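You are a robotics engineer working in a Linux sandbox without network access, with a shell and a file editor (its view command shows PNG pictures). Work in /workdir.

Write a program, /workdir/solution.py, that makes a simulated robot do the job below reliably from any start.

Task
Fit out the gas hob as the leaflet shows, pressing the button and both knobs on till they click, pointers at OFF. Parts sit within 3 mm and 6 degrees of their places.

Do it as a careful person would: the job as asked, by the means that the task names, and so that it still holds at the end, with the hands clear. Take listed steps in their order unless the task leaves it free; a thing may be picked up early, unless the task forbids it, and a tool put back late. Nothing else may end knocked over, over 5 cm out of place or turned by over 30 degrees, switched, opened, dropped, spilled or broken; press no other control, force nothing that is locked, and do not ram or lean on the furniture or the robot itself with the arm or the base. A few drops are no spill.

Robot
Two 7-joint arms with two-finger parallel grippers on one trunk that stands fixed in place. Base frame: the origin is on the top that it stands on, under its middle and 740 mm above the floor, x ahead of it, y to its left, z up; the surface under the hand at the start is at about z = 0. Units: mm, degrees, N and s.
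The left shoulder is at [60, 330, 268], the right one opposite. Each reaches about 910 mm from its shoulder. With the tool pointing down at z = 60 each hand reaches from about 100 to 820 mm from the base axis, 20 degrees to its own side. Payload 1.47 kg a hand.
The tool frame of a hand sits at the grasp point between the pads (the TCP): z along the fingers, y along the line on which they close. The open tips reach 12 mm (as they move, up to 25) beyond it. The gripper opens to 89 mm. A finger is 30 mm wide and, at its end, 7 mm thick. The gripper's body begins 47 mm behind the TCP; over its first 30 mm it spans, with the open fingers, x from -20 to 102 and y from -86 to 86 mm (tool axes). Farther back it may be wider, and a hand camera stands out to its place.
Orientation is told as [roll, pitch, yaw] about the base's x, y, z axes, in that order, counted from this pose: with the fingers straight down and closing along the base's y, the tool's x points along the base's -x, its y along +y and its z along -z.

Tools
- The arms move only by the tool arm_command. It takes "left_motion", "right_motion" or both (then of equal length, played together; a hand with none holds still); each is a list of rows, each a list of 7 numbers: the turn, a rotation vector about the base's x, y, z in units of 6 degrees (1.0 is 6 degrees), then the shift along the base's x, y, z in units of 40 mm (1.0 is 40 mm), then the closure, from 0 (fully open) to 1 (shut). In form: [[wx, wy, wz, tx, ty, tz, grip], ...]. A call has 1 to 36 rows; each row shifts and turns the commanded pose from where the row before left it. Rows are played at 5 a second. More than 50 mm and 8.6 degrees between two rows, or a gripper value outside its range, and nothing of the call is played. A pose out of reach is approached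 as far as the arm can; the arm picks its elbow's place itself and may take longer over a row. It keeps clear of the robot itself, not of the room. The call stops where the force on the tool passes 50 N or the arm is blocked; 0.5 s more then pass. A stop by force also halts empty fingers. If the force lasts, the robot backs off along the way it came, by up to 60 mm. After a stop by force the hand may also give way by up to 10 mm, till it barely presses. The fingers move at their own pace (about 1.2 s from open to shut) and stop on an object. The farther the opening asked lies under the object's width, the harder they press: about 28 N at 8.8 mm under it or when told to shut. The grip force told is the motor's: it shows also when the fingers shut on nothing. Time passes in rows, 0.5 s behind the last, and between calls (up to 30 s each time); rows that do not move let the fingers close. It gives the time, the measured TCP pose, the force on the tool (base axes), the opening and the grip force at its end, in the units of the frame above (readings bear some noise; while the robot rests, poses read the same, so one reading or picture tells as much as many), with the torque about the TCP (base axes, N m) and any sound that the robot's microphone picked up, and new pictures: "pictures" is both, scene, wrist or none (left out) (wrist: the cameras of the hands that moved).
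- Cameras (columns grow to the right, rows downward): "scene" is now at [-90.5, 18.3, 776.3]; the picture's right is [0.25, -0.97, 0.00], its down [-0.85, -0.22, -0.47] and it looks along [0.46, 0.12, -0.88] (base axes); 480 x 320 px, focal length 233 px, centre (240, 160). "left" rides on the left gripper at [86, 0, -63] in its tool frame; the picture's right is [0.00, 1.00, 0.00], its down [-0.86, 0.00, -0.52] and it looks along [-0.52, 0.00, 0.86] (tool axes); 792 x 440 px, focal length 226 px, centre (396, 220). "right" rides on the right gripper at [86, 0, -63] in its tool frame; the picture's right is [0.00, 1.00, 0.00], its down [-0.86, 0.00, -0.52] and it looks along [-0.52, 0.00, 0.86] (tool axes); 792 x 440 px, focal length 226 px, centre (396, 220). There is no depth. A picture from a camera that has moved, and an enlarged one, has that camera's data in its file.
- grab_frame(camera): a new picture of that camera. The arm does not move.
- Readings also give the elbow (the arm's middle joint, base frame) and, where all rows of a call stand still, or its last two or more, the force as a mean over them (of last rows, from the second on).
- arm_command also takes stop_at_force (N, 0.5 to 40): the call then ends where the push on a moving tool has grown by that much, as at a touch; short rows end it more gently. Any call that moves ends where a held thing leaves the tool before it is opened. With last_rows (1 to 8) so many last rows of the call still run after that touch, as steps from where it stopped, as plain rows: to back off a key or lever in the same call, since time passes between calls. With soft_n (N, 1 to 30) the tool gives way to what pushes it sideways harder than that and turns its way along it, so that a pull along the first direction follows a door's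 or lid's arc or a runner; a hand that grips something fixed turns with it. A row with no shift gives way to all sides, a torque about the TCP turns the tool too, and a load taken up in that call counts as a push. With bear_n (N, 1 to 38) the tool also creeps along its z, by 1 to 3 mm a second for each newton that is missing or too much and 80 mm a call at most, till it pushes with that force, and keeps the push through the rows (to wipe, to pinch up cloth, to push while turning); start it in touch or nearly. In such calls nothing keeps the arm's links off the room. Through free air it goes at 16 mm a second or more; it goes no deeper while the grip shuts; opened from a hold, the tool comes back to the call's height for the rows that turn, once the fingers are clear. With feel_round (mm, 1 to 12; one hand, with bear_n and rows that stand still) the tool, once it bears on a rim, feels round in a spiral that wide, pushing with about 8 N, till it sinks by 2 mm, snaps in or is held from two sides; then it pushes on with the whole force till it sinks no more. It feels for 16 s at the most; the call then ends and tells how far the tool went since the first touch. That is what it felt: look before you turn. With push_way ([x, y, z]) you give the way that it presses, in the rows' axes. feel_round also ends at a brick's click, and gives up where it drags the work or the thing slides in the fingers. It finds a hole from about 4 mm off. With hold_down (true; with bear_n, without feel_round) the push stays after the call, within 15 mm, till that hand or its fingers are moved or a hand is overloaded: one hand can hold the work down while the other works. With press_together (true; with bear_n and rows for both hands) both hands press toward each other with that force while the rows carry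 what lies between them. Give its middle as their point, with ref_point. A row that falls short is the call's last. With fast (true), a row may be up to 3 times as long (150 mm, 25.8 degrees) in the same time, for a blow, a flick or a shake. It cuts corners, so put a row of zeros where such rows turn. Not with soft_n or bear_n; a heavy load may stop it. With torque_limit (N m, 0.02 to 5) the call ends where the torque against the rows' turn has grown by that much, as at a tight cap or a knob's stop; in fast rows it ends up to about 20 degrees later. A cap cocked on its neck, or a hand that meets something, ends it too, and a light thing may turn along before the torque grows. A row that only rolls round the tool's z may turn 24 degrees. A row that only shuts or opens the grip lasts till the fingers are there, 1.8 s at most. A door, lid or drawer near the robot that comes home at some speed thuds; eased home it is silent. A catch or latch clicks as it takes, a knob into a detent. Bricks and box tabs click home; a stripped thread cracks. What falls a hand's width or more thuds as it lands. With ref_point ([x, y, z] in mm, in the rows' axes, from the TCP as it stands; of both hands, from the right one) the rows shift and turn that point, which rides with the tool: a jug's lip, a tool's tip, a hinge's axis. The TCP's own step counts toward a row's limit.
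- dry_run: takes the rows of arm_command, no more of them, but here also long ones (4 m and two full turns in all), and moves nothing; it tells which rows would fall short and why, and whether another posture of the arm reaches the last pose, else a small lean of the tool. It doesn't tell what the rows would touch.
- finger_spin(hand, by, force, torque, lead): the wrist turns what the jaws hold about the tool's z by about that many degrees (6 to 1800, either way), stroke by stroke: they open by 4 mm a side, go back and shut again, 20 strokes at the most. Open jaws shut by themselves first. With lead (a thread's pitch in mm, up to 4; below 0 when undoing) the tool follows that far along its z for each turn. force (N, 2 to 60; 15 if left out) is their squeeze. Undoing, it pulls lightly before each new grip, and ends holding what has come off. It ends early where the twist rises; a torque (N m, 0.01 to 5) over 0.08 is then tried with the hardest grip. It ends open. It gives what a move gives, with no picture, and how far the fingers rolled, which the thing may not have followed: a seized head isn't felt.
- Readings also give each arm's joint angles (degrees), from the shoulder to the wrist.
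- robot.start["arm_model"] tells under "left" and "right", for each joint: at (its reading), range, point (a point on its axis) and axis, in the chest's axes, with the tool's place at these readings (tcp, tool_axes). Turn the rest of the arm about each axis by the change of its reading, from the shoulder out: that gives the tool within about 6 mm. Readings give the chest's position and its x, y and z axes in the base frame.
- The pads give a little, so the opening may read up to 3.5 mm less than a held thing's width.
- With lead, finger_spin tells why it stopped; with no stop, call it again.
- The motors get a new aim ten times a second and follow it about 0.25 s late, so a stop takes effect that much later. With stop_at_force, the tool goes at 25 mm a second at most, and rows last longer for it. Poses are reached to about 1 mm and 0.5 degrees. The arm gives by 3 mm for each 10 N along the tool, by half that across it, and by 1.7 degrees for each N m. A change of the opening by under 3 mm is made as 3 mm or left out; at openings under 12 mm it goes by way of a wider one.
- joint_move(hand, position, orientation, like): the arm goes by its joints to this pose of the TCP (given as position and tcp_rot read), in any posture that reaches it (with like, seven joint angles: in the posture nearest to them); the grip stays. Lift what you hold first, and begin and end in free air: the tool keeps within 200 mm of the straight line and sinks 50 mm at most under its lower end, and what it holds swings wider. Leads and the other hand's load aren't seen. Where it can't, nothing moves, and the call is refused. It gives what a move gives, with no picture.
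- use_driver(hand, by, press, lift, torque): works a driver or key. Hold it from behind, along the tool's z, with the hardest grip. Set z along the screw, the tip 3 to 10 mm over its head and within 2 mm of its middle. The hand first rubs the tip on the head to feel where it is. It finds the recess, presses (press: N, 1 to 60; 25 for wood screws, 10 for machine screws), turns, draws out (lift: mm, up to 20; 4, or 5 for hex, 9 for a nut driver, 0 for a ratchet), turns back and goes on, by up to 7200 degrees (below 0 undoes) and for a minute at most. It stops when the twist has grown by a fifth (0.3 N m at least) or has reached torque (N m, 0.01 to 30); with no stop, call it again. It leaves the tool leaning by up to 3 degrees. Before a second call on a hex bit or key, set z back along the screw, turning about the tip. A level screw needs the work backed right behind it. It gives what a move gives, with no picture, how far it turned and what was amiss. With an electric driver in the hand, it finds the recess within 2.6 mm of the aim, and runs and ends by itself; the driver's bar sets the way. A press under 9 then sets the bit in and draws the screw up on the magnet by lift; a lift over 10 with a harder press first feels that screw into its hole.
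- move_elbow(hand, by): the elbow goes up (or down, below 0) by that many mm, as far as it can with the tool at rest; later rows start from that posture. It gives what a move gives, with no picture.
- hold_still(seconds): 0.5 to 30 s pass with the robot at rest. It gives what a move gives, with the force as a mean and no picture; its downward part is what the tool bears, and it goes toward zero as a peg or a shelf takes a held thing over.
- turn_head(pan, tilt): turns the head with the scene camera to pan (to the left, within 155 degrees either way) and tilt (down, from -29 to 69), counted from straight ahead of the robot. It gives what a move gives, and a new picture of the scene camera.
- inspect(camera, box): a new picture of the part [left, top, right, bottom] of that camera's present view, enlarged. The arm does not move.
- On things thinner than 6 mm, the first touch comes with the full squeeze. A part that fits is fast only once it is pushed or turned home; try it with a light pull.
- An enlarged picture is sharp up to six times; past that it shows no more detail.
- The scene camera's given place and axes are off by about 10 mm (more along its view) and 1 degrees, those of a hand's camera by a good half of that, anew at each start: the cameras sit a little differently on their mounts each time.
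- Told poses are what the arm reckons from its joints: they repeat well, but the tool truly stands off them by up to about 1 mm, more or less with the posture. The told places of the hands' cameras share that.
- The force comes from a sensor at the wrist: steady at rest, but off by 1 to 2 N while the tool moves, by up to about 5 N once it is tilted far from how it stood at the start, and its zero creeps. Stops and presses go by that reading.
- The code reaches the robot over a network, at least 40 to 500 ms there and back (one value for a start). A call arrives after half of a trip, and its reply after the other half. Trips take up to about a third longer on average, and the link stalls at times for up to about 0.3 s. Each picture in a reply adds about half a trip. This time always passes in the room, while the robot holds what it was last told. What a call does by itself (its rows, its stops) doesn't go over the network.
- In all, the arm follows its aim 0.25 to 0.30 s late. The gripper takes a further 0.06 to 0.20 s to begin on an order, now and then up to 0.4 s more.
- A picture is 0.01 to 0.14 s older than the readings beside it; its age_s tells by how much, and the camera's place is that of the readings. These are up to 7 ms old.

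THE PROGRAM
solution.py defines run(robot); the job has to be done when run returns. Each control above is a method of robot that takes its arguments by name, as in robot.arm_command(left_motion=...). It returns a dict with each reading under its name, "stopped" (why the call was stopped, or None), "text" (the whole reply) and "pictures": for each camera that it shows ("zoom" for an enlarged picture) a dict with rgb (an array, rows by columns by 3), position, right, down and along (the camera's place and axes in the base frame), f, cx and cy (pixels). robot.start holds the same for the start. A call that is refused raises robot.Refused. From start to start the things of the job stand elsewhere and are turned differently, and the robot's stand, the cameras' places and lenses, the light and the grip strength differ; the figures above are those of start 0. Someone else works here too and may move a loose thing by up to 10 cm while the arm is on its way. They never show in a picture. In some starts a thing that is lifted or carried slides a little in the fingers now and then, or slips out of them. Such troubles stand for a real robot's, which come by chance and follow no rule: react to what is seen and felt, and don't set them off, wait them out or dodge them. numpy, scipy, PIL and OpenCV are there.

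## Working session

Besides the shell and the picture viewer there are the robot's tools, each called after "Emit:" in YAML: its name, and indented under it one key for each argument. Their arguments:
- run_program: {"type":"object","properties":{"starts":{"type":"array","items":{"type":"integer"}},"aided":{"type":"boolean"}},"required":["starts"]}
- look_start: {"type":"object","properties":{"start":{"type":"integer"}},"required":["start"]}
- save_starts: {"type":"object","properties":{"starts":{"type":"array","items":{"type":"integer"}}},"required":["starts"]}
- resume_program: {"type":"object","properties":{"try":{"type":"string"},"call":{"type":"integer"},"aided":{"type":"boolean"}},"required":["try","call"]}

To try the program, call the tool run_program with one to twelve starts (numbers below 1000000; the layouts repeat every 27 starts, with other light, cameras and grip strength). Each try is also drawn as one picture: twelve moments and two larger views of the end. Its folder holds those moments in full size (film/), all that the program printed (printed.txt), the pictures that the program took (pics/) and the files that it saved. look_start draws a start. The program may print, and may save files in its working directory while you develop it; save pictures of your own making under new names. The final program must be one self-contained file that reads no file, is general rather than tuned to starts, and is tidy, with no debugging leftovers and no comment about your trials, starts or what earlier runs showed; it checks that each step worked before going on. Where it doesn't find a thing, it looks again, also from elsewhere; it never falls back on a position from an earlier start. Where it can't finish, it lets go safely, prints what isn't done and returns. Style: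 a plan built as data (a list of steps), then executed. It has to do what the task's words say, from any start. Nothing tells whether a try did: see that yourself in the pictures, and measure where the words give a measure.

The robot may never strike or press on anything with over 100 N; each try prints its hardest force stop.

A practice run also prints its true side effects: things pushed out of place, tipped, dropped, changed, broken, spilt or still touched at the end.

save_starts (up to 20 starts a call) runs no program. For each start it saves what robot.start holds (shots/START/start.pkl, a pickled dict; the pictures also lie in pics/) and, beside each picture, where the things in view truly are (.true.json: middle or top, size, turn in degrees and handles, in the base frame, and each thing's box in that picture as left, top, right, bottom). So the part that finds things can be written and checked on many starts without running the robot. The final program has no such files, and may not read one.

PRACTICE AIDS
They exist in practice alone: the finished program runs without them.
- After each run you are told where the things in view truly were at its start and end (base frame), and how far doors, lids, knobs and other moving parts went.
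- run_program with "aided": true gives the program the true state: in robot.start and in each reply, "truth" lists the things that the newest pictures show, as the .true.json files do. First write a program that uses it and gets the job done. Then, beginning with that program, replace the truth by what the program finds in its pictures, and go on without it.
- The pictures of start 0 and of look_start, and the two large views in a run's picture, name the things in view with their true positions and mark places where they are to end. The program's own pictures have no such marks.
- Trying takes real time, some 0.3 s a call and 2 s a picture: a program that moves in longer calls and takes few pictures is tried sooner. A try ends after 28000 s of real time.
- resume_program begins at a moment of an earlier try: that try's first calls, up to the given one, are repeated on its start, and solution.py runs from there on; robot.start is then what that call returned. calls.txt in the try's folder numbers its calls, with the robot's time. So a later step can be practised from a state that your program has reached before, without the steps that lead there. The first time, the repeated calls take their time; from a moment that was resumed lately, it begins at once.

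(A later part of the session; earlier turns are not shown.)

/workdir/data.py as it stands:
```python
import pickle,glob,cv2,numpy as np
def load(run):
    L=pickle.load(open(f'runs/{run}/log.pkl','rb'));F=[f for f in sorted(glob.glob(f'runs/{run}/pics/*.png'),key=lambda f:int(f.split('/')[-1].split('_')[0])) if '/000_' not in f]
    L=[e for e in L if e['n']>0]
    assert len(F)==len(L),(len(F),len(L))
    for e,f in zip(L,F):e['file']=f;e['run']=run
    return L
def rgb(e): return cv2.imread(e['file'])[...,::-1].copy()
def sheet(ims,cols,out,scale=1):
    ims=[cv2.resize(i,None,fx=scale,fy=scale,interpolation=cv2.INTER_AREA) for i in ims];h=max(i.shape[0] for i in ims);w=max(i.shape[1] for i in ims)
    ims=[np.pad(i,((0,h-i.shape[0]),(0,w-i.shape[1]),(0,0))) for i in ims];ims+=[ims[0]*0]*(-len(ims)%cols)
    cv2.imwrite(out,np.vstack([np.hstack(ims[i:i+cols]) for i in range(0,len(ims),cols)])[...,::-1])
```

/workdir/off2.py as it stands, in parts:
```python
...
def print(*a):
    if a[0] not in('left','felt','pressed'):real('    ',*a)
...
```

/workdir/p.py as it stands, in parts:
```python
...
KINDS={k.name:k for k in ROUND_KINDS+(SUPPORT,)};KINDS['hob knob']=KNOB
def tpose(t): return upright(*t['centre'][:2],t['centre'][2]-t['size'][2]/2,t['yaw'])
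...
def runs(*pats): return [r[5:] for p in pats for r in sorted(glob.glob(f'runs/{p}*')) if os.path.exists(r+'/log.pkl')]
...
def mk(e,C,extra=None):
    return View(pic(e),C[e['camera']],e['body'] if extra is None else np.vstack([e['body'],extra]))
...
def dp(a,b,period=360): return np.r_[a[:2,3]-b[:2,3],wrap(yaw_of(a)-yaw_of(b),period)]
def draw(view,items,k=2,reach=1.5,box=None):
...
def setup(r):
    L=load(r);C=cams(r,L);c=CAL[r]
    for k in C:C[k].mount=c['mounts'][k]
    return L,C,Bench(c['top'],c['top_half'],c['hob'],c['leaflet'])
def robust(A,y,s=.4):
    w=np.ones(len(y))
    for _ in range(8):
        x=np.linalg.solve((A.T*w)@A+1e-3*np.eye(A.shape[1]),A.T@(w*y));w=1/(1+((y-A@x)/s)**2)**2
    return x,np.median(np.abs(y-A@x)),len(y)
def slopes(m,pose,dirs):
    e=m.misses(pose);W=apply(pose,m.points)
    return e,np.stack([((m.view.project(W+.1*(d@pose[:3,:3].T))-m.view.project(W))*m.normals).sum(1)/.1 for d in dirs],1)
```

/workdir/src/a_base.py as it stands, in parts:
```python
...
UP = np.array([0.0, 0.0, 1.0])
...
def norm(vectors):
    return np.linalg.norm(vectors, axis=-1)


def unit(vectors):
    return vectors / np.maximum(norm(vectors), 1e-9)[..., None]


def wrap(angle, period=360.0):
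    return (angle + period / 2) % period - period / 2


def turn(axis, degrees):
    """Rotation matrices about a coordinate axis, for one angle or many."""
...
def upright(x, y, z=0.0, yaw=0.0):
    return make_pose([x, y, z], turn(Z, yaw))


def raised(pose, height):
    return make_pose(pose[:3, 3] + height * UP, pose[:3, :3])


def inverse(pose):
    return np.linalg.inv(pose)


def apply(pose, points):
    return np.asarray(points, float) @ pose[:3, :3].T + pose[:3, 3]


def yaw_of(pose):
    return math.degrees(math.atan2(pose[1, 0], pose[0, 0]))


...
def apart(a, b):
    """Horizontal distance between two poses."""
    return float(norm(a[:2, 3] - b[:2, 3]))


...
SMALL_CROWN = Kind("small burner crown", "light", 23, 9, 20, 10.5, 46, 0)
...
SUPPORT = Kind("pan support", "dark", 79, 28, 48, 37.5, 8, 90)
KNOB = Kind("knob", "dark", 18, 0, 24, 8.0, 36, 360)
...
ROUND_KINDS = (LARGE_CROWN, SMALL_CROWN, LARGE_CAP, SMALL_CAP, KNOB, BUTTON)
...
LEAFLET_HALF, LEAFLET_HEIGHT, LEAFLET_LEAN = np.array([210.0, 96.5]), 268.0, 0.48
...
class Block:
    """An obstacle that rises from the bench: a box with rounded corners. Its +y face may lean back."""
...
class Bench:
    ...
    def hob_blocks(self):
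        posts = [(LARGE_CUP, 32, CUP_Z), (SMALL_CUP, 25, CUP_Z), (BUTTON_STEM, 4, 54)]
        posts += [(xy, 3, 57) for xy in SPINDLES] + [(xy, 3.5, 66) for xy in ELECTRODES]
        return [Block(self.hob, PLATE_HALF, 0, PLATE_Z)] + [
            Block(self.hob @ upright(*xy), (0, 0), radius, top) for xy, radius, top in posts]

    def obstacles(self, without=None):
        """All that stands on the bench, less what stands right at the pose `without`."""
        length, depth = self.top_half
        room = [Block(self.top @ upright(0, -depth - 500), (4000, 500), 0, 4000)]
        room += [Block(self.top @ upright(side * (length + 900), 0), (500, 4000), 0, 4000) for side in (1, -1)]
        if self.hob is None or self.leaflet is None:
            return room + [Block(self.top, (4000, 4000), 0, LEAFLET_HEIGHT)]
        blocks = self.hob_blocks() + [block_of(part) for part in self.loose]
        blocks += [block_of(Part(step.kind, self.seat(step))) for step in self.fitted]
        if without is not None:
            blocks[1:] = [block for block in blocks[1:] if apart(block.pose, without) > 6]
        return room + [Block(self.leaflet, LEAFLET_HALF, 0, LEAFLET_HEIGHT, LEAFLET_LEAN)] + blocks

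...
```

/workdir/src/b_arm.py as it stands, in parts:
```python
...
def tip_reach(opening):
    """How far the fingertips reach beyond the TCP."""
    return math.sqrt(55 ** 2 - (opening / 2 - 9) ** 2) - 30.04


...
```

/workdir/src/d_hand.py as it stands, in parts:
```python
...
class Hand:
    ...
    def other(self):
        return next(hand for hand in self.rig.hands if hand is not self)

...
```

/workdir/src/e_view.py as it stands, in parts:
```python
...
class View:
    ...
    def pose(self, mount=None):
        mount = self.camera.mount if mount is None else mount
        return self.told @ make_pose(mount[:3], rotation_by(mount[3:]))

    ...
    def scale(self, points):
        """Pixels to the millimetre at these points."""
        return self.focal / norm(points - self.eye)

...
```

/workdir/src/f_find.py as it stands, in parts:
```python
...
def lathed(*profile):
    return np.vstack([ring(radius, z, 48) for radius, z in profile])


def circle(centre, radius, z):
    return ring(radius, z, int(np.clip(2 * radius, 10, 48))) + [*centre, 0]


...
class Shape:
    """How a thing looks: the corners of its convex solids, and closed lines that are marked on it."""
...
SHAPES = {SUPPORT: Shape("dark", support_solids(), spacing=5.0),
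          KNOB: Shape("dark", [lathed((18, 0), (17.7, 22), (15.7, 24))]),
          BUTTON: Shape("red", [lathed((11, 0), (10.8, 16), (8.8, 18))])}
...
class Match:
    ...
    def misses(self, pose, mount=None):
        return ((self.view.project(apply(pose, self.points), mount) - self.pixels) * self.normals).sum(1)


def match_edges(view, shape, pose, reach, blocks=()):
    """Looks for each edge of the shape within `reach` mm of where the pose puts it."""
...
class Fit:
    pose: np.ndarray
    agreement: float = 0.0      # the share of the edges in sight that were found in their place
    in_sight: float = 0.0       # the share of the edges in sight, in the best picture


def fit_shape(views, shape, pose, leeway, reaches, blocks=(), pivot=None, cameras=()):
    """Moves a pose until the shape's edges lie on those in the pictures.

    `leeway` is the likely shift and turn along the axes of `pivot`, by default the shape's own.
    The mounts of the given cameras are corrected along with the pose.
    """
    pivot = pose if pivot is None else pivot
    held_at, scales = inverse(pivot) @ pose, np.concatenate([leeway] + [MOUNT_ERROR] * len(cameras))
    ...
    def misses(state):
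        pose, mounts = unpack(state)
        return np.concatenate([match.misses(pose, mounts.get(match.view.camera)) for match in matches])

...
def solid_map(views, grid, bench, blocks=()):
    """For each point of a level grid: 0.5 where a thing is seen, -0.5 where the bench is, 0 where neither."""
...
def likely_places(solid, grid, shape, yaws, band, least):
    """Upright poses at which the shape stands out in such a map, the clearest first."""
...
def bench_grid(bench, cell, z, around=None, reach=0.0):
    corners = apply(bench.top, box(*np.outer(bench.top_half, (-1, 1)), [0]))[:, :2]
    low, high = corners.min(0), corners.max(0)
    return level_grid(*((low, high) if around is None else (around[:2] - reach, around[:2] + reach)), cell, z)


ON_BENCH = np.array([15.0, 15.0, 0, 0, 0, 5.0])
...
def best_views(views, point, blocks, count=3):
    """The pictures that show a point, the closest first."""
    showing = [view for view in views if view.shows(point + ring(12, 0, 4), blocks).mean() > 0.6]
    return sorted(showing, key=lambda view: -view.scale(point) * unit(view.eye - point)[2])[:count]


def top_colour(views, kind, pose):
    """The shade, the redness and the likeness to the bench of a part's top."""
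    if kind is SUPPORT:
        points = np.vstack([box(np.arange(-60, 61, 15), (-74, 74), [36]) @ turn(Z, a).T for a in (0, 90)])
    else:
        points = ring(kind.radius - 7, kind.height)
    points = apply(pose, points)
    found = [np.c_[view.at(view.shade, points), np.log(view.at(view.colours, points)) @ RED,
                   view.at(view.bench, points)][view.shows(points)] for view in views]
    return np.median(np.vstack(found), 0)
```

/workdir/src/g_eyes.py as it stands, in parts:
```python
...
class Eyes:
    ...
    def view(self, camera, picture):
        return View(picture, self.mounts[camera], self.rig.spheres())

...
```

```bash
cd /workdir && python3 - <<'EOF'
s=open('/workdir/src/f_find.py').read()
s=s[:s.index("def top_colour")]
s+='''def fit_part(views, kind, pose, reaches, blocks=()):
    """Fits an upright part that stands at about that pose."""
    fit = fit_shape(views, SHAPES[kind], pose, ON_BENCH * [1, 1, 0, 0, 0, kind is SUPPORT], reaches, blocks)
    if kind is KNOB:
        fit.pose = turned_to_pointer(views, fit.pose)
    return fit


def turned_to_pointer(views, pose):
    """A knob's pose, turned about its axis so that its y runs along the white pointer."""
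    angles = np.arange(-180, 180, 2.0)
    rays = apply(pose, np.linspace((0, 6, KNOB.height), (0, 13, KNOB.height), 6) @ turn(Z, -angles))
    light = sum(view.at(view.shade, rays).mean(1) * view.scale(pose[:3, 3]) ** 2 for view in views)
    return pose @ upright(0, 0, 0, angles[np.argmax(gaussian_filter1d(light, 4, mode="wrap"))])


def find_parts(views, bench, around=None, reach=0.0):
    """The parts that stand on the bench in these pictures, as (kind, fit), the surest first."""
    blocks, sightings = bench.screens(), []
    for kinds, z, yaws in (([SUPPORT], 34, range(0, 90, 4)), (ROUND_KINDS, 14, [0])):
        grid = bench_grid(bench, 4, z, around, reach)
        solid = solid_map(views, grid, bench, blocks)
        for kind in kinds:
            for place in likely_places(solid, grid, SHAPES[kind], yaws, 8, 0.25)[:12]:
                closest = best_views(views, raised(place, z)[:3, 3], blocks)
                sightings.append((kind, fit_part(closest, kind, place, (9, 6, 4, 2), blocks)))
    kept = []
    for kind, fit in sorted(sightings, key=lambda sighting: -sighting[1].sureness):
        if fit.is_sure and all(apart(fit.pose, other.pose) > 25 for _, other in kept):
            kept.append((kind, fit))
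    return kept


'''
s=s.replace('''in the best picture
''','''in the best picture

    @property
    def sureness(self):
        return self.agreement * min(1.0, 0.5 + self.in_sight)

    @property
    def is_sure(self):
        return self.sureness > 0.6
''',1)
open('/workdir/src/f_find.py','w').write(s)
s=open('/workdir/src/a_base.py').read()
s=s.replace('''    def obstacles(self''','''    def screens(self):
        """The hob and the leaflet, which hide parts of the bench."""
        return [self.hob_blocks()[0], Block(self.leaflet, LEAFLET_HALF, 0, LEAFLET_HEIGHT, LEAFLET_LEAN)]

    def obstacles(self''',1)
s=s.replace("room + [Block(self.leaflet, LEAFLET_HALF, 0, LEAFLET_HEIGHT, LEAFLET_LEAN)] + blocks","room + self.screens()[1:] + blocks")
open('/workdir/src/a_base.py','w').write(s)
EOF
cat > x.py <<'EOF'
from p import *
for r in runs('017'):
    L,C,b=setup(r)
    for i,e in enumerate(L):
        if e['by'][1]!='measure_loose':continue
        v=mk(e,C);t0=time.time();S=find_parts([v],b,e['tool'][:3,3],260);T=[t for t in e['all'] if t['name'] in KINDS]
        out=[]
        for k,f in S:
            t=min(T,key=lambda t:apart(tpose(t),f.pose));d=dp(f.pose,tpose(t),k.period or 1e-9)
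            near=apart(f.pose,e['tool'])<40
            if KINDS[t['name']] is not k or norm(d[:2])>4: out.append(f'FALSE {k.name} {t["name"]} {d} {f.agreement:.2f} {f.in_sight:.2f}')
            elif near:out.append(f'*{k.name} {d} {f.agreement:.2f} {f.in_sight:.2f}')
        print(r[4:],i,len(S),round(time.time()-t0,1),*out)
EOF
python3 x.py 2>&1 | grep -v Warn
```

```text
start0 17 3 0.2 *small burner crown [0.43 0.45 0.  ] 0.80 1.00
start0 22 3 0.2 *large burner crown [ 0.11  0.03 -0.  ] 0.79 1.00
start0 27 2 0.2 *small burner cap [ 0.65 -0.17 -0.  ] 0.98 1.00
start0 32 3 0.2 *large burner cap [ 0.38  0.5  -0.  ] 0.83 1.00
start0 33 3 0.2
start0 34 2 0.2 *large burner cap [ 0.31 -0.13 -0.  ] 0.90 1.00
start0 39 3 0.3 *pan support [0.6  0.5  0.21] 0.82 0.90
Traceback (most recent call last):
  File "/workdir/x.py", line 6, in <module>
    v=mk(e,C);t0=time.time();S=find_parts([v],b,e['tool'][:3,3],260);T=[t for t in e['all'] if t['name'] in KINDS]
                               ~~~~~~~~~~^^^^^^^^^^^^^^^^^^^^^^^^^^^
  File "<string>", line 1293, in find_parts
  File "<string>", line 1272, in fit_part
  File "<string>", line 1281, in turned_to_pointer
numpy.exceptions.AxisError: axis -1 is out of bounds for array of dimension 0
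```

```bash
cd /workdir && sed -i 's/    if kind is KNOB:\n        fit.pose/X/' src/f_find.py && python3 - <<'EOF'
s=open('/workdir/src/f_find.py').read()
s=s.replace("    if kind is KNOB:\n        fit.pose","    if kind is KNOB and fit.agreement:\n        fit.pose")
open('/workdir/src/f_find.py','w').write(s)
EOF
python3 x.py 2>&1 | grep -v Warn | cut -c1-150 | tail -n +8
```

```text
start0 44 1 0.2
start0 49 2 0.1 *knob [ 0.14 -0.14  0.  ] 0.85 1.00
start0 54 1 0.2 *knob [-0.18  0.02  0.  ] 0.92 1.00
start0 59 1 0.2 *spark button [-0.1   0.54  0.  ] 0.98 1.00
start11 17 3 0.2 *small burner crown [-0.59 -0.36  0.  ] 0.84 1.00
start11 18 3 0.2 *small burner crown [-0.31 -0.44  0.  ] 0.83 1.00
start11 19 3 0.2 *small burner crown [-0.3  -0.28  0.  ] 0.84 1.00
start11 20 4 0.2 *small burner crown [-0.41 -0.07  0.  ] 0.70 1.00
start11 21 4 0.2 *small burner crown [-0.96  0.    0.  ] 0.78 1.00
start11 26 2 0.1 *large burner crown [ 0.77 -1.2  -0.  ] 0.79 1.00
start11 31 3 0.2 *small burner cap [ 0.25 -0.79  0.  ] 0.92 1.00
start11 32 3 0.2 *small burner cap [ 0.29 -0.51  0.  ] 0.92 1.00
start11 33 3 0.2 *small burner cap [ 0.39 -0.75  0.  ] 0.92 1.00
start11 34 3 0.2 *small burner cap [ 0.33 -0.4   0.  ] 0.90 1.00
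start11 35 3 0.2 *small burner cap [ 0.47 -0.63  0.  ] 0.92 1.00
start11 36 3 0.2 *small burner cap [ 0.55 -0.58  0.  ] 0.90 1.00
start11 37 3 0.2 *small burner cap [ 0.43 -0.79  0.  ] 0.92 1.00
start11 38 3 0.2 *small burner cap [ 0.36 -0.59  0.  ] 0.90 1.00
start11 39 2 0.2 *large burner cap [ 0.75 -2.28 -0.  ] 0.96 1.00
start11 41 2 0.1 *large burner cap [ 0.42 -1.47 -0.  ] 0.81 1.00
start11 46 2 0.3
start11 51 0 0.2
start11 56 1 0.1 *knob [ 0.67 -0.85 -2.  ] 1.00 1.00
start11 61 3 0.2 *knob [-0.53 -0.4  -1.  ] 0.82 1.00
start11 66 1 0.1 *spark button [-0.13 -0.86 -0.  ] 0.90 1.00
start6 17 4 0.2 *small burner crown [-0.74  0.05  0.  ] 0.83 1.00 FALSE knob small burner cap [-6.42 -6.71 98.  ] 0.79 0.61
start6 22 3 0.2 *large burner crown [-0.48 -0.47 -0.  ] 0.85 1.00
start6 28 1 0.1 *large burner crown [ 0.62 -0.88  0.  ] 0.79 1.00
start6 33 3 0.2 *small burner cap [-0.38  0.29  0.  ] 1.00 1.00
start7 15 3 0.2 *small burner crown [0.9  0.56 0.  ] 0.84 1.00
start7 20 3 0.3 *large burner crown [-0.41  0.05 -0.  ] 0.81 1.00
start7 25 4 0.2 *small burner cap [ 0.3   0.49 -0.  ] 0.98 1.00
start7 30 2 0.2 *large burner cap [ 0.01 -0.59  0.  ] 0.88 1.00
start7 35 1 0.2
start7 40 3 0.3
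start7 45 1 0.2 *knob [-0.77 -1.1   0.  ] 0.92 1.00
start7 50 2 0.1 *knob [0.21 0.96 0.  ] 0.89 1.00
start7 55 1 0.1 *spark button [-0.48  1.08 -0.  ] 0.90 1.00
```

```bash
cd /workdir && cat > x.py <<'EOF'
from p import *
ims=[]
for r in runs('017'):
    L,C,b=setup(r)
    for i,e in enumerate(L):
        if e['by'][1]=='measure_loose' and e['step'].startswith('pan'):
            print('   ',[(k.name,round(f.agreement,2),round(f.in_sight,2),min((dp(f.pose,tpose(t),90) for t in e['truth'] if t['name']==k.name),key=lambda d:norm(d[:2]))) for k,f in find_parts([mk(e,C)],b,e['tool'][:3,3],260) if k is SUPPORT])
        if e['by'][1]!='measure_held':continue
        v=mk(e,C);k=KINDS[e['held'][0]];p=e['tool']@inverse(e['held'][1]);piv=e['tool']@upright(0,0,tip_reach(k.width)-4)
        t=min((t for t in e['truth'] if KINDS.get(t['name']) is k),key=lambda t:apart(tpose(t),p))
        f=fit_shape([v],SHAPES[k],p,np.array([4,2,3,1,6,2.]),(8,5,3,2,1.5),pivot=piv)
        Rt=e['tool'][:3,:3];rel=lambda q:np.r_[(q[:3,3]-p[:3,3])@Rt,Rotation.from_matrix(q[:3,:3]@p[:3,:3].T).as_rotvec(degrees=True)@Rt].round(1)
        y=wrap(yaw_of(turned_to_pointer([v],f.pose))-t['yaw']) if k is KNOB else 0
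        print(r[9:],i,k.name[:14],e['by'][2],rel(f.pose),'true',rel(tpose(t))[:3],t['tilt'],f'{f.agreement:.2f} {f.in_sight:.2f} {y:.1f}')
        if r=='017_start0':ims.append(draw(v,[(SHAPES[k],f.pose)],1)[:,150:650])
sheet([ims[i] for i in(0,1,3,5,6,9,10,11,12,13,16,17)],4,'v/a.png',.95)
EOF
python3 x.py 2>&1 | grep -v Warn
```

```text
0 18 small burner c take [-0.5 -0.5 -0.9  0.1 -1.3  0. ] true [-0.2 -0.5 -0.5] 0 0.85 0.84 0.0
0 20 small burner c fit [-0.7 -0.  -0.5  0.1 -1.6  0. ] true [-0.5 -0.4 -0.1] 0 0.51 0.80 0.0
0 23 large burner c take [ 0.9  0.1 -1.   0.1 -0.5  0. ] true [-0.4  0.4 -0.2] 0 0.89 0.92 0.0
0 25 large burner c fit [-2.   0.2 -0.7  0.1 -6.2  0. ] true [-0.  -0.   0.5] 0 0.52 0.94 0.0
0 28 small burner c take [-0.   0.3  1.4  0.   1.2 -0. ] true [0.7 0.5 1. ] 0 1.00 0.85 0.0
0 30 small burner c fit [-0.3  0.2  2.   0.   1.1  0. ] true [ 0.6 -0.2  1.7] 0 0.98 0.83 0.0
0 35 large burner c take [-0.4 -0.1  0.3 -0.1  0.8  0. ] true [0.1 0.  0.4] 0 0.84 0.94 0.0
0 37 large burner c fit [-0.9  0.1  0.3  0.1  0.6 -0. ] true [-0.3 -0.1 -0.7] 0 0.98 0.93 0.0
    [('pan support', np.float64(0.82), 0.9, array([0.6 , 0.5 , 0.21]))]
0 40 pan support take [ 0.2 -0.3  0.8  0.   0.1 -0.1] true [ 0.8 -0.1  0.4] 0 0.82 0.67 0.0
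0 42 pan support fit [-0.  -0.3  0.3  0.   0.1 -0.1] true [ 0.4  0.2 -0. ] 0 0.83 0.67 0.0
    [('pan support', np.float64(0.74), 0.9, array([0.21, 0.42, 0.37]))]
0 45 pan support take [-0.2  0.1  0.4 -0.  -0.  -0.3] true [ 0.4 -0.2 -0.3] 0 0.81 0.67 0.0
0 47 pan support fit [ 0.1  0.2  1.1 -0.   0.2 -0.2] true [ 0.3 -0.1  0.5] 0 0.73 0.67 0.0
0 50 knob take [-0.1  0.7 -1.5 -0.   0.7 -0. ] true [-0.1  0.7 -1.6] 0 1.00 0.70 0.0
0 52 knob fit [-0.2  0.5 -0.5 -0.   0.7 -0. ] true [ 0.7  0.7 -0.1] 0 0.95 0.67 -0.1
0 55 knob take [-0.5  0.4  0.1  0.   0.9  0. ] true [ 0.2 -0.4 -0.2] 0 0.95 0.67 -2.1
0 57 knob fit [-0.7  0.7  0.7  0.   0.9  0. ] true [0.4 0.8 0.3] 0 0.93 0.66 -2.0
0 60 spark button take [-1.1  0.1  0.8 -0.   0.4  0. ] true [-0.   0.4 -0.4] 0 1.00 0.52 0.0
0 62 spark button fit [-1.7 -0.   0.2 -0.  -0.   0. ] true [-0.5 -0.  -0.2] 0 0.97 0.50 0.0
11 22 small burner c take [-0.1 -0.8 -0.5 -0.  -1.4  0. ] true [-0.1  0.1 -0.6] 0 0.87 0.81 0.0
11 24 small burner c fit [-0.5 -1.   0.3 -0.   1.4  0. ] true [-0.4 -1.5  0.4] 0 0.73 0.81 0.0
11 27 large burner c take [ 1.4 -0.1 -1.4 -0.1 -0.7 -0. ] true [-0.1 -1.1 -0. ] 0 0.66 0.87 0.0
11 29 large burner c fit [ 0.2 -1.1 -1.7  0.1 -5.5  0. ] true [ 0.7 -1.3  0.5] 0 0.46 0.87 0.0
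11 40 large burner c take [-0.  -0.1  0.   0.   0.6  0. ] true [ 0.3 -2.2 -0.2] 0 1.00 0.87 0.0
11 42 large burner c take [-0.4  0.2  0.1 -0.1  0.9  0. ] true [-0.3 -1.2  0.1] 0 0.98 0.91 0.0
11 44 large burner c fit [-0.7  0.1  0.2 -0.1  0.7  0. ] true [-0.8 -0.4  0.1] 0 0.96 0.87 0.0
    [('pan support', np.float64(0.88), 0.99, array([-0.09, -0.29, -0.04]))]
11 47 pan support take [ 0.1 -0.2 -0.1 -0.2  0.5  0.1] true [ 0.1 -0.4 -0.3] 0 0.81 0.65 0.0
11 49 pan support fit [-0.6 -0.1 -0.1 -0.1  0.2  0.2] true [ 0.3 -0.3 -0.5] 0 0.80 0.65 0.0
    []
11 52 pan support take [-13.    1.2   3.4  -0.2 -13.3   0. ] true [-9.9 -0.8  5.5] 14 0.86 0.89 0.0
11 54 pan support fit [ -3.6   0.8  -3.1   0.4 -13.4   0.3] true [2.3 1.5 0. ] 13 0.85 0.90 0.0
11 57 knob take [ 1.4 -0.3  0.  -0.   0.9  0. ] true [ 0.4 -1.1 -0.1] 0 1.00 0.69 -2.0
11 59 knob fit [ 0.9 -0.5 -0.2  0.   0.7  0. ] true [ 1.5 -1.8  0.1] 0 1.00 0.69 -2.2
11 62 knob take [-0.  -0.5 -0.1  0.1  0.8  0. ] true [0.6 0.2 0.3] 0 0.96 0.75 -0.0
11 64 knob fit [ 0.2 -0.6  0.1  0.   0.7 -0. ] true [ 0.5 -0.7 -0.1] 0 0.93 0.67 -0.2
11 67 spark button take [-1.   0.4  0.8 -0.   0.4  0. ] true [-0.1  0.5  0.9] 0 0.94 0.53 0.0
11 69 spark button fit [-0.4  0.4  0.8 -0.   0.2  0. ] true [0.8 1.1 0.4] 0 0.77 0.50 0.0
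6 18 small burner c take [ 0.3 -0.4 -1.   0.2 -1.5  0. ] true [ 0.1 -0.6  0. ] 0 0.93 0.84 0.0
6 20 small burner c fit [-0.5  0.  -0.7  0.1 -2.1  0. ] true [-0.1 -0.2  0.1] 0 0.41 0.84 0.0
6 23 large burner c take [ 0.8  0.3 -1.8 -0.  -0.5 -0. ] true [-0.1 -0.2  0.3] 0 0.78 0.86 0.0
6 29 large burner c take [ 0.6  0.4 -1.6  0.  -0.9 -0. ] true [ 0.3  0.7 -0.5] 0 0.75 0.87 0.0
6 31 large burner c fit [-2.1  0.7 -1.5  0.1 -6.5  0. ] true [-0.4 -0.3  0.6] 0 0.51 0.88 0.0
6 34 small burner c take [ 0.1  0.5  0.2 -0.   1.1  0. ] true [0.6 0.3 0.4] 0 0.93 0.78 0.0
7 16 small burner c take [ 0.1 -0.2 -0.2  0.  -1.5  0. ] true [ 0.6  0.6 -0. ] 0 0.71 0.86 0.0
7 18 small burner c fit [-0.7  0.2 -0.1 -0.  -2.1 -0. ] true [ 0.3  0.6 -0. ] 0 0.55 0.88 0.0
7 21 large burner c take [ 1.3 -0.6 -1.3  0.1 -0.6  0. ] true [ 1.  -0.4  0.5] 0 0.92 0.94 0.0
7 23 large burner c fit [-2.3 -0.  -1.4  0.1 -6.9  0. ] true [0.4 0.6 0.4] 0 0.56 0.92 0.0
7 26 small burner c take [-0.3 -0.4  0.5  0.1  1.1 -0. ] true [0.1 0.5 0.1] 0 0.90 0.76 0.0
7 28 small burner c fit [-1.  -0.3  0.9  0.1  0.7 -0. ] true [-0.2 -0.4  1. ] 0 0.95 0.80 0.0
7 31 large burner c take [-0.5  0.1 -0.4  0.   0.8 -0. ] true [ 0.4 -0.1 -0.6] 0 1.00 0.94 0.0
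7 33 large burner c fit [-0.8  0.3  0.1  0.   0.5  0. ] true [0.2 0.8 0. ] 0 0.98 0.94 0.0
    [('pan support', np.float64(0.76), 0.89, array([-0.53,  0.23,  0.35]))]
7 36 pan support take [-0.2 -0.   0.3 -0.  -0.1 -0.3] true [-0.3  0.8 -0.3] 0 0.72 0.67 0.0
7 38 pan support fit [-0.7 -0.2  0.6  0.  -0.  -0.1] true [-1.   0.6  0.1] 0 0.84 0.66 0.0
    [('pan support', np.float64(0.9), 1.0, array([-0.41,  0.76,  0.01]))]
7 41 pan support take [-0.6  0.2  0.7  0.2  0.2 -0. ] true [-0.   0.5 -0.6] 0 0.85 0.80 0.0
7 43 pan support fit [-0.6  0.1  0.9  0.1  0.  -0.2] true [-0.7 -0.2  0.5] 0 0.81 0.80 0.0
7 46 knob take [-1.4  0.3 -0.1 -0.   0.8  0. ] true [-0.3  0.6  0.2] 0 0.98 0.67 0.0
7 48 knob fit [-1.7  0.7 -0.4  0.   0.8 -0. ] true [-1.   1.   0.4] 0 0.88 0.67 0.1
7 51 knob take [-0.7 -0.2 -0.4 -0.   0.6  0. ] true [ 0.1 -0.5 -0.5] 0 0.90 0.66 0.1
7 53 knob fit [-0.9 -0.2 -0.4  0.   0.8  0. ] true [-0.3  0.  -0.2] 0 1.00 0.64 -0.1
7 56 spark button take [-1.4 -0.1  0.2  0.   0.3 -0. ] true [-0.3  0.6  0.3] 0 0.93 0.50 0.0
7 58 spark button fit [-1.5 -0.2  0.5  0.  -0.1 -0. ] true [0.2 0.6 0.1] 0 0.74 0.52 0.0
```

View /workdir/v/a.png

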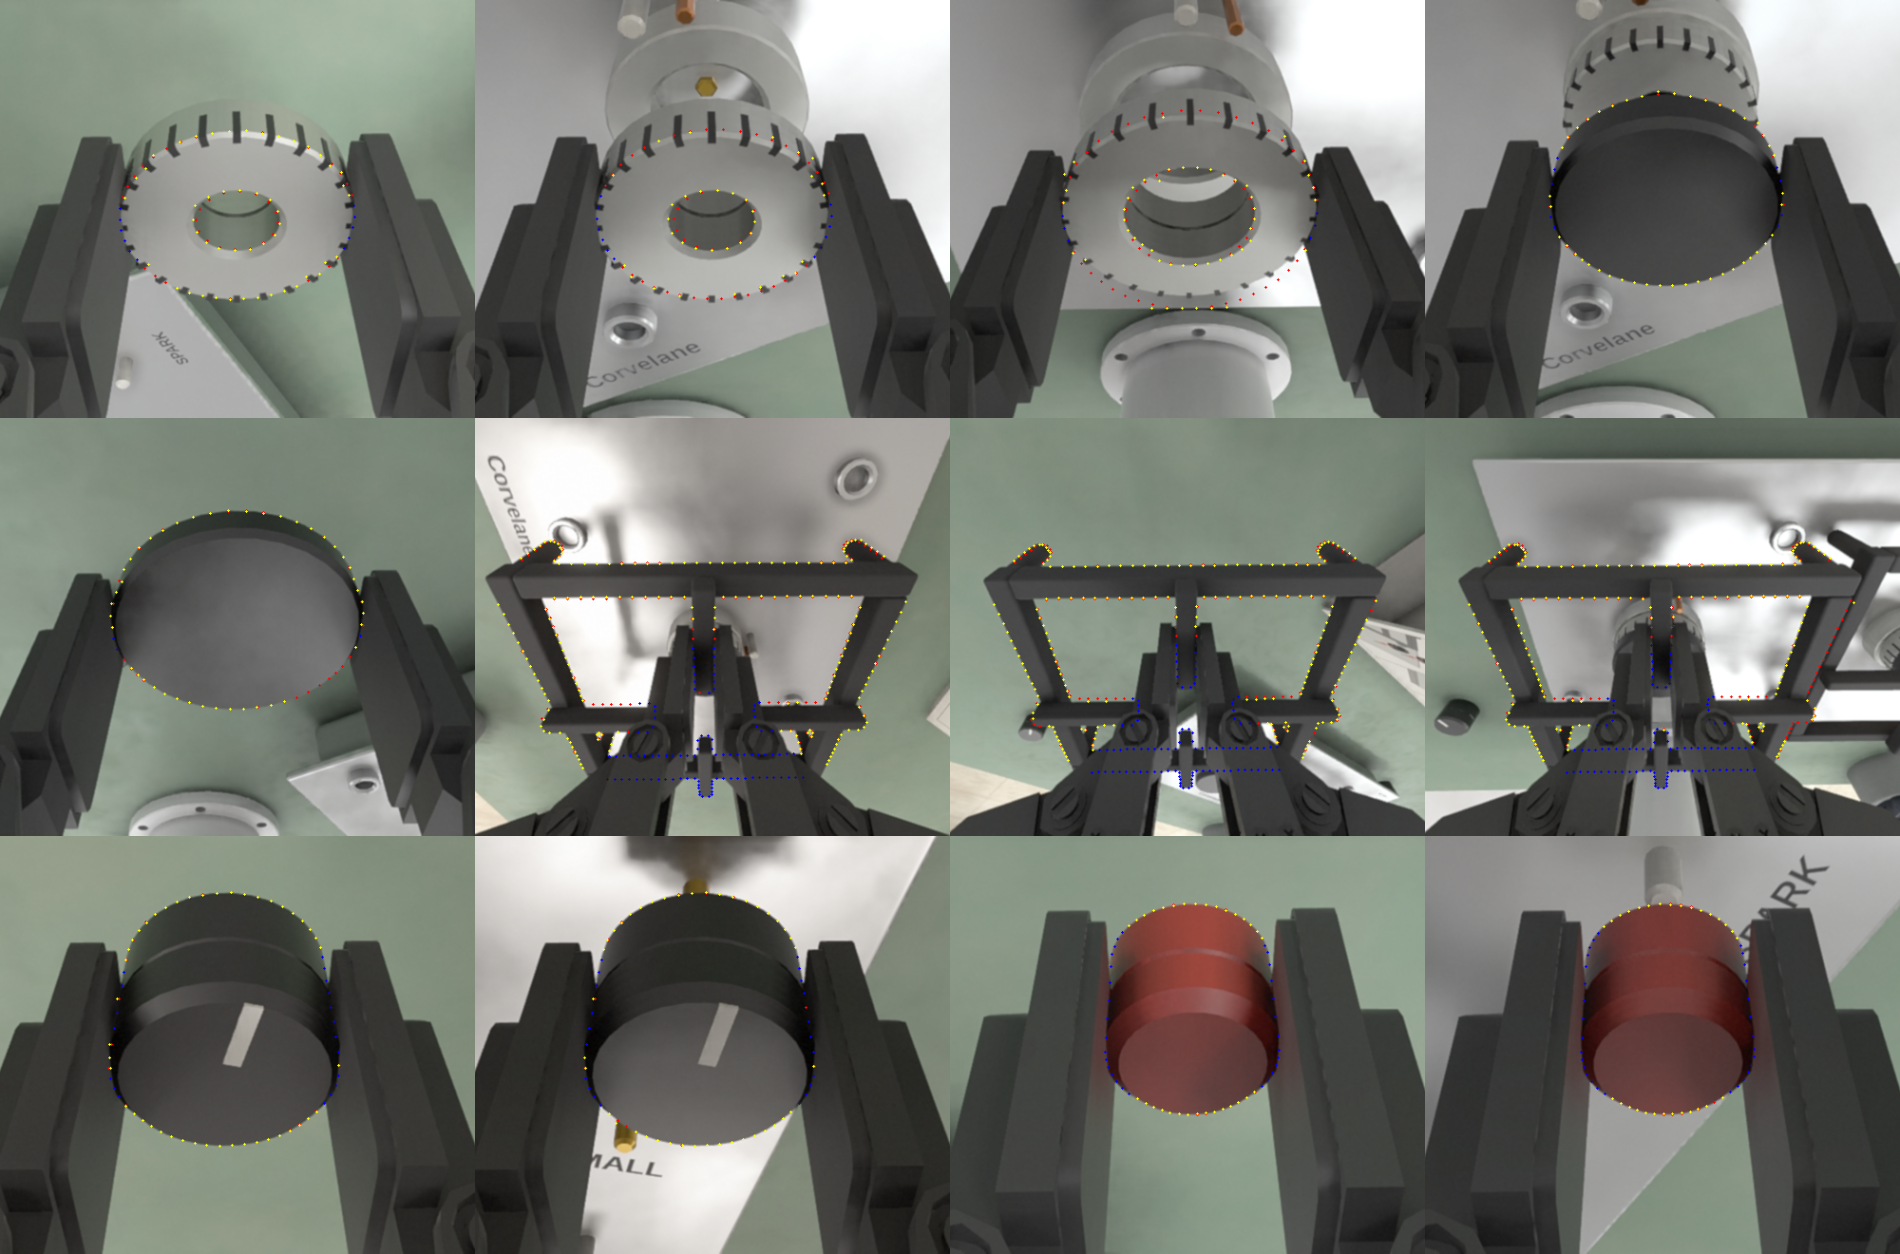

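```bash
cd /workdir && cat > x.py <<'EOF'
from p import *
from collections import defaultdict
D=defaultdict(list);far=lathed((1,0))+[5000,0,0]
for r in runs('017'):
    L,C,b=setup(r)
    for i,e in enumerate(L):
        if e['by'][1]!='measure_held':continue
        v=mk(e,C);k=KINDS[e['held'][0]];p=e['tool']@inverse(e['held'][1]);piv=e['tool']@upright(0,0,tip_reach(k.width)-4)
        if r=='017_start11' and i in(52,54):continue
        S=SHAPES[k]
        if 'crown' in k.name:
            if e['by'][2]!='take':continue
            S=Shape('light',S.solids)
        f=fit_shape([v],S,p,np.array([4,2,0,0,0,2.]),(4,3,2,1.5),pivot=piv)
        m=match_edges(v,S,f.pose,2.5);P=m.points;off=-m.misses(f.pose)/v.scale(apply(f.pose,P))
        if k is SUPPORT:
            for q,o in zip(np.abs(P),off):
                a,c=max(q[:2]),min(q[:2])
                D[('leg' if q[2]<27.9 else ('radial',round(q[2])) if abs(c-4)<.01 else ('frame',round(a),round(q[2])) if min(abs(a-69),abs(a-79),abs(c-69))<.01 else 'other')].append(o)
        else:
            for q,o in zip(P,off):D[(k.name,round(q[2]) if min(abs(q[2]-z) for z in np.unique(S.solids[0][:,2]))<.01 else 'side',bool((apply(f.pose,q)-f.pose[:3,3])[:2]@(v.eye-f.pose[:3,3])[:2]>0))].append(o)
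        if 'crown' in k.name:
            rad=8 if k is SMALL_CROWN else 14
            m=match_edges(v,Shape('light',[far],[circle((0,0),rad,19)]),f.pose,1.5);er,A=slopes(m,f.pose,[unit(m.points*[1,1,0]),UP]);D[k.name].append(robust(A,-er,1)[0])
for k in sorted(D,key=str):
    if len(D[k])>3:print(k,len(D[k]),np.percentile(D[k],[25,50,75],axis=0).T.tolist() if 0 else np.percentile(D[k],[25,50,75],axis=0).T.ravel())
EOF
python3 x.py 2>&1 | grep -v Warn
```

```text
('frame', 69, 28) 462 [-0.05  0.1   0.41]
('frame', 69, 38) 132 [-0.39 -0.29 -0.21]
('frame', 79, 28) 144 [-0.27 -0.19 -0.1 ]
('frame', 79, 38) 471 [-0.84 -0.45 -0.1 ]
('frame', 79, 48) 40 [-0.97 -0.54 -0.02]
('knob', 'side', False) 24 [-0.01  0.07  0.15]
('knob', 'side', True) 37 [0.14 0.45 1.21]
('knob', 0, True) 241 [-0.04  0.01  0.08]
('knob', 22, False) 34 [-0.01  0.05  0.17]
('knob', 22, True) 19 [-0.15  0.02  0.12]
('knob', 24, False) 160 [-0.06  0.01  0.1 ]
('large burner cap', 'side', False) 11 [-0.18 -0.11 -0.08]
('large burner cap', 'side', True) 24 [-0.2  -0.1  -0.02]
('large burner cap', 14, False) 53 [-0.22 -0.13 -0.07]
('large burner cap', 14, True) 45 [-0.2   0.01  0.18]
('large burner cap', 16, False) 84 [-0.23 -0.11 -0.04]
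('large burner cap', 7, True) 122 [-0.35 -0.18 -0.05]
('large burner crown', 20, False) 55 [0.59 1.   1.24]
('large burner crown', 20, True) 103 [-0.17 -0.03  0.08]
('radial', 38) 125 [-1.6  -1.35 -0.49]
('radial', 40) 39 [-0.98 -0.29  0.17]
('radial', 46) 39 [-0.87 -0.33  0.18]
('radial', 48) 214 [-0.35 -0.17  0.  ]
('small burner cap', 'side', False) 10 [-0.75 -0.47 -0.2 ]
('small burner cap', 14, False) 26 [-0.78 -0.37  0.04]
('small burner cap', 14, True) 13 [-0.34 -0.24 -0.08]
('small burner cap', 16, False) 62 [-0.61 -0.31 -0.19]
('small burner cap', 7, True) 93 [-0.63 -0.11 -0.01]
('small burner crown', 20, False) 61 [-0.03  0.83  1.04]
('small burner crown', 20, True) 82 [-0.69 -0.05  0.04]
('spark button', 'side', False) 11 [-0.13 -0.08 -0.04]
('spark button', 0, True) 87 [-0.13 -0.07 -0.04]
('spark button', 16, False) 6 [-0.18 -0.15 -0.11]
('spark button', 18, False) 58 [-0.17 -0.12 -0.07]
large burner crown 5 [1.29 1.34 1.36 0.25 0.49 0.52]
leg 360 [-0.29  0.41  0.82]
other 33 [1.06 1.37 1.94]
small burner crown 4 [0.52 0.58 0.62 0.42 0.49 0.56]
```

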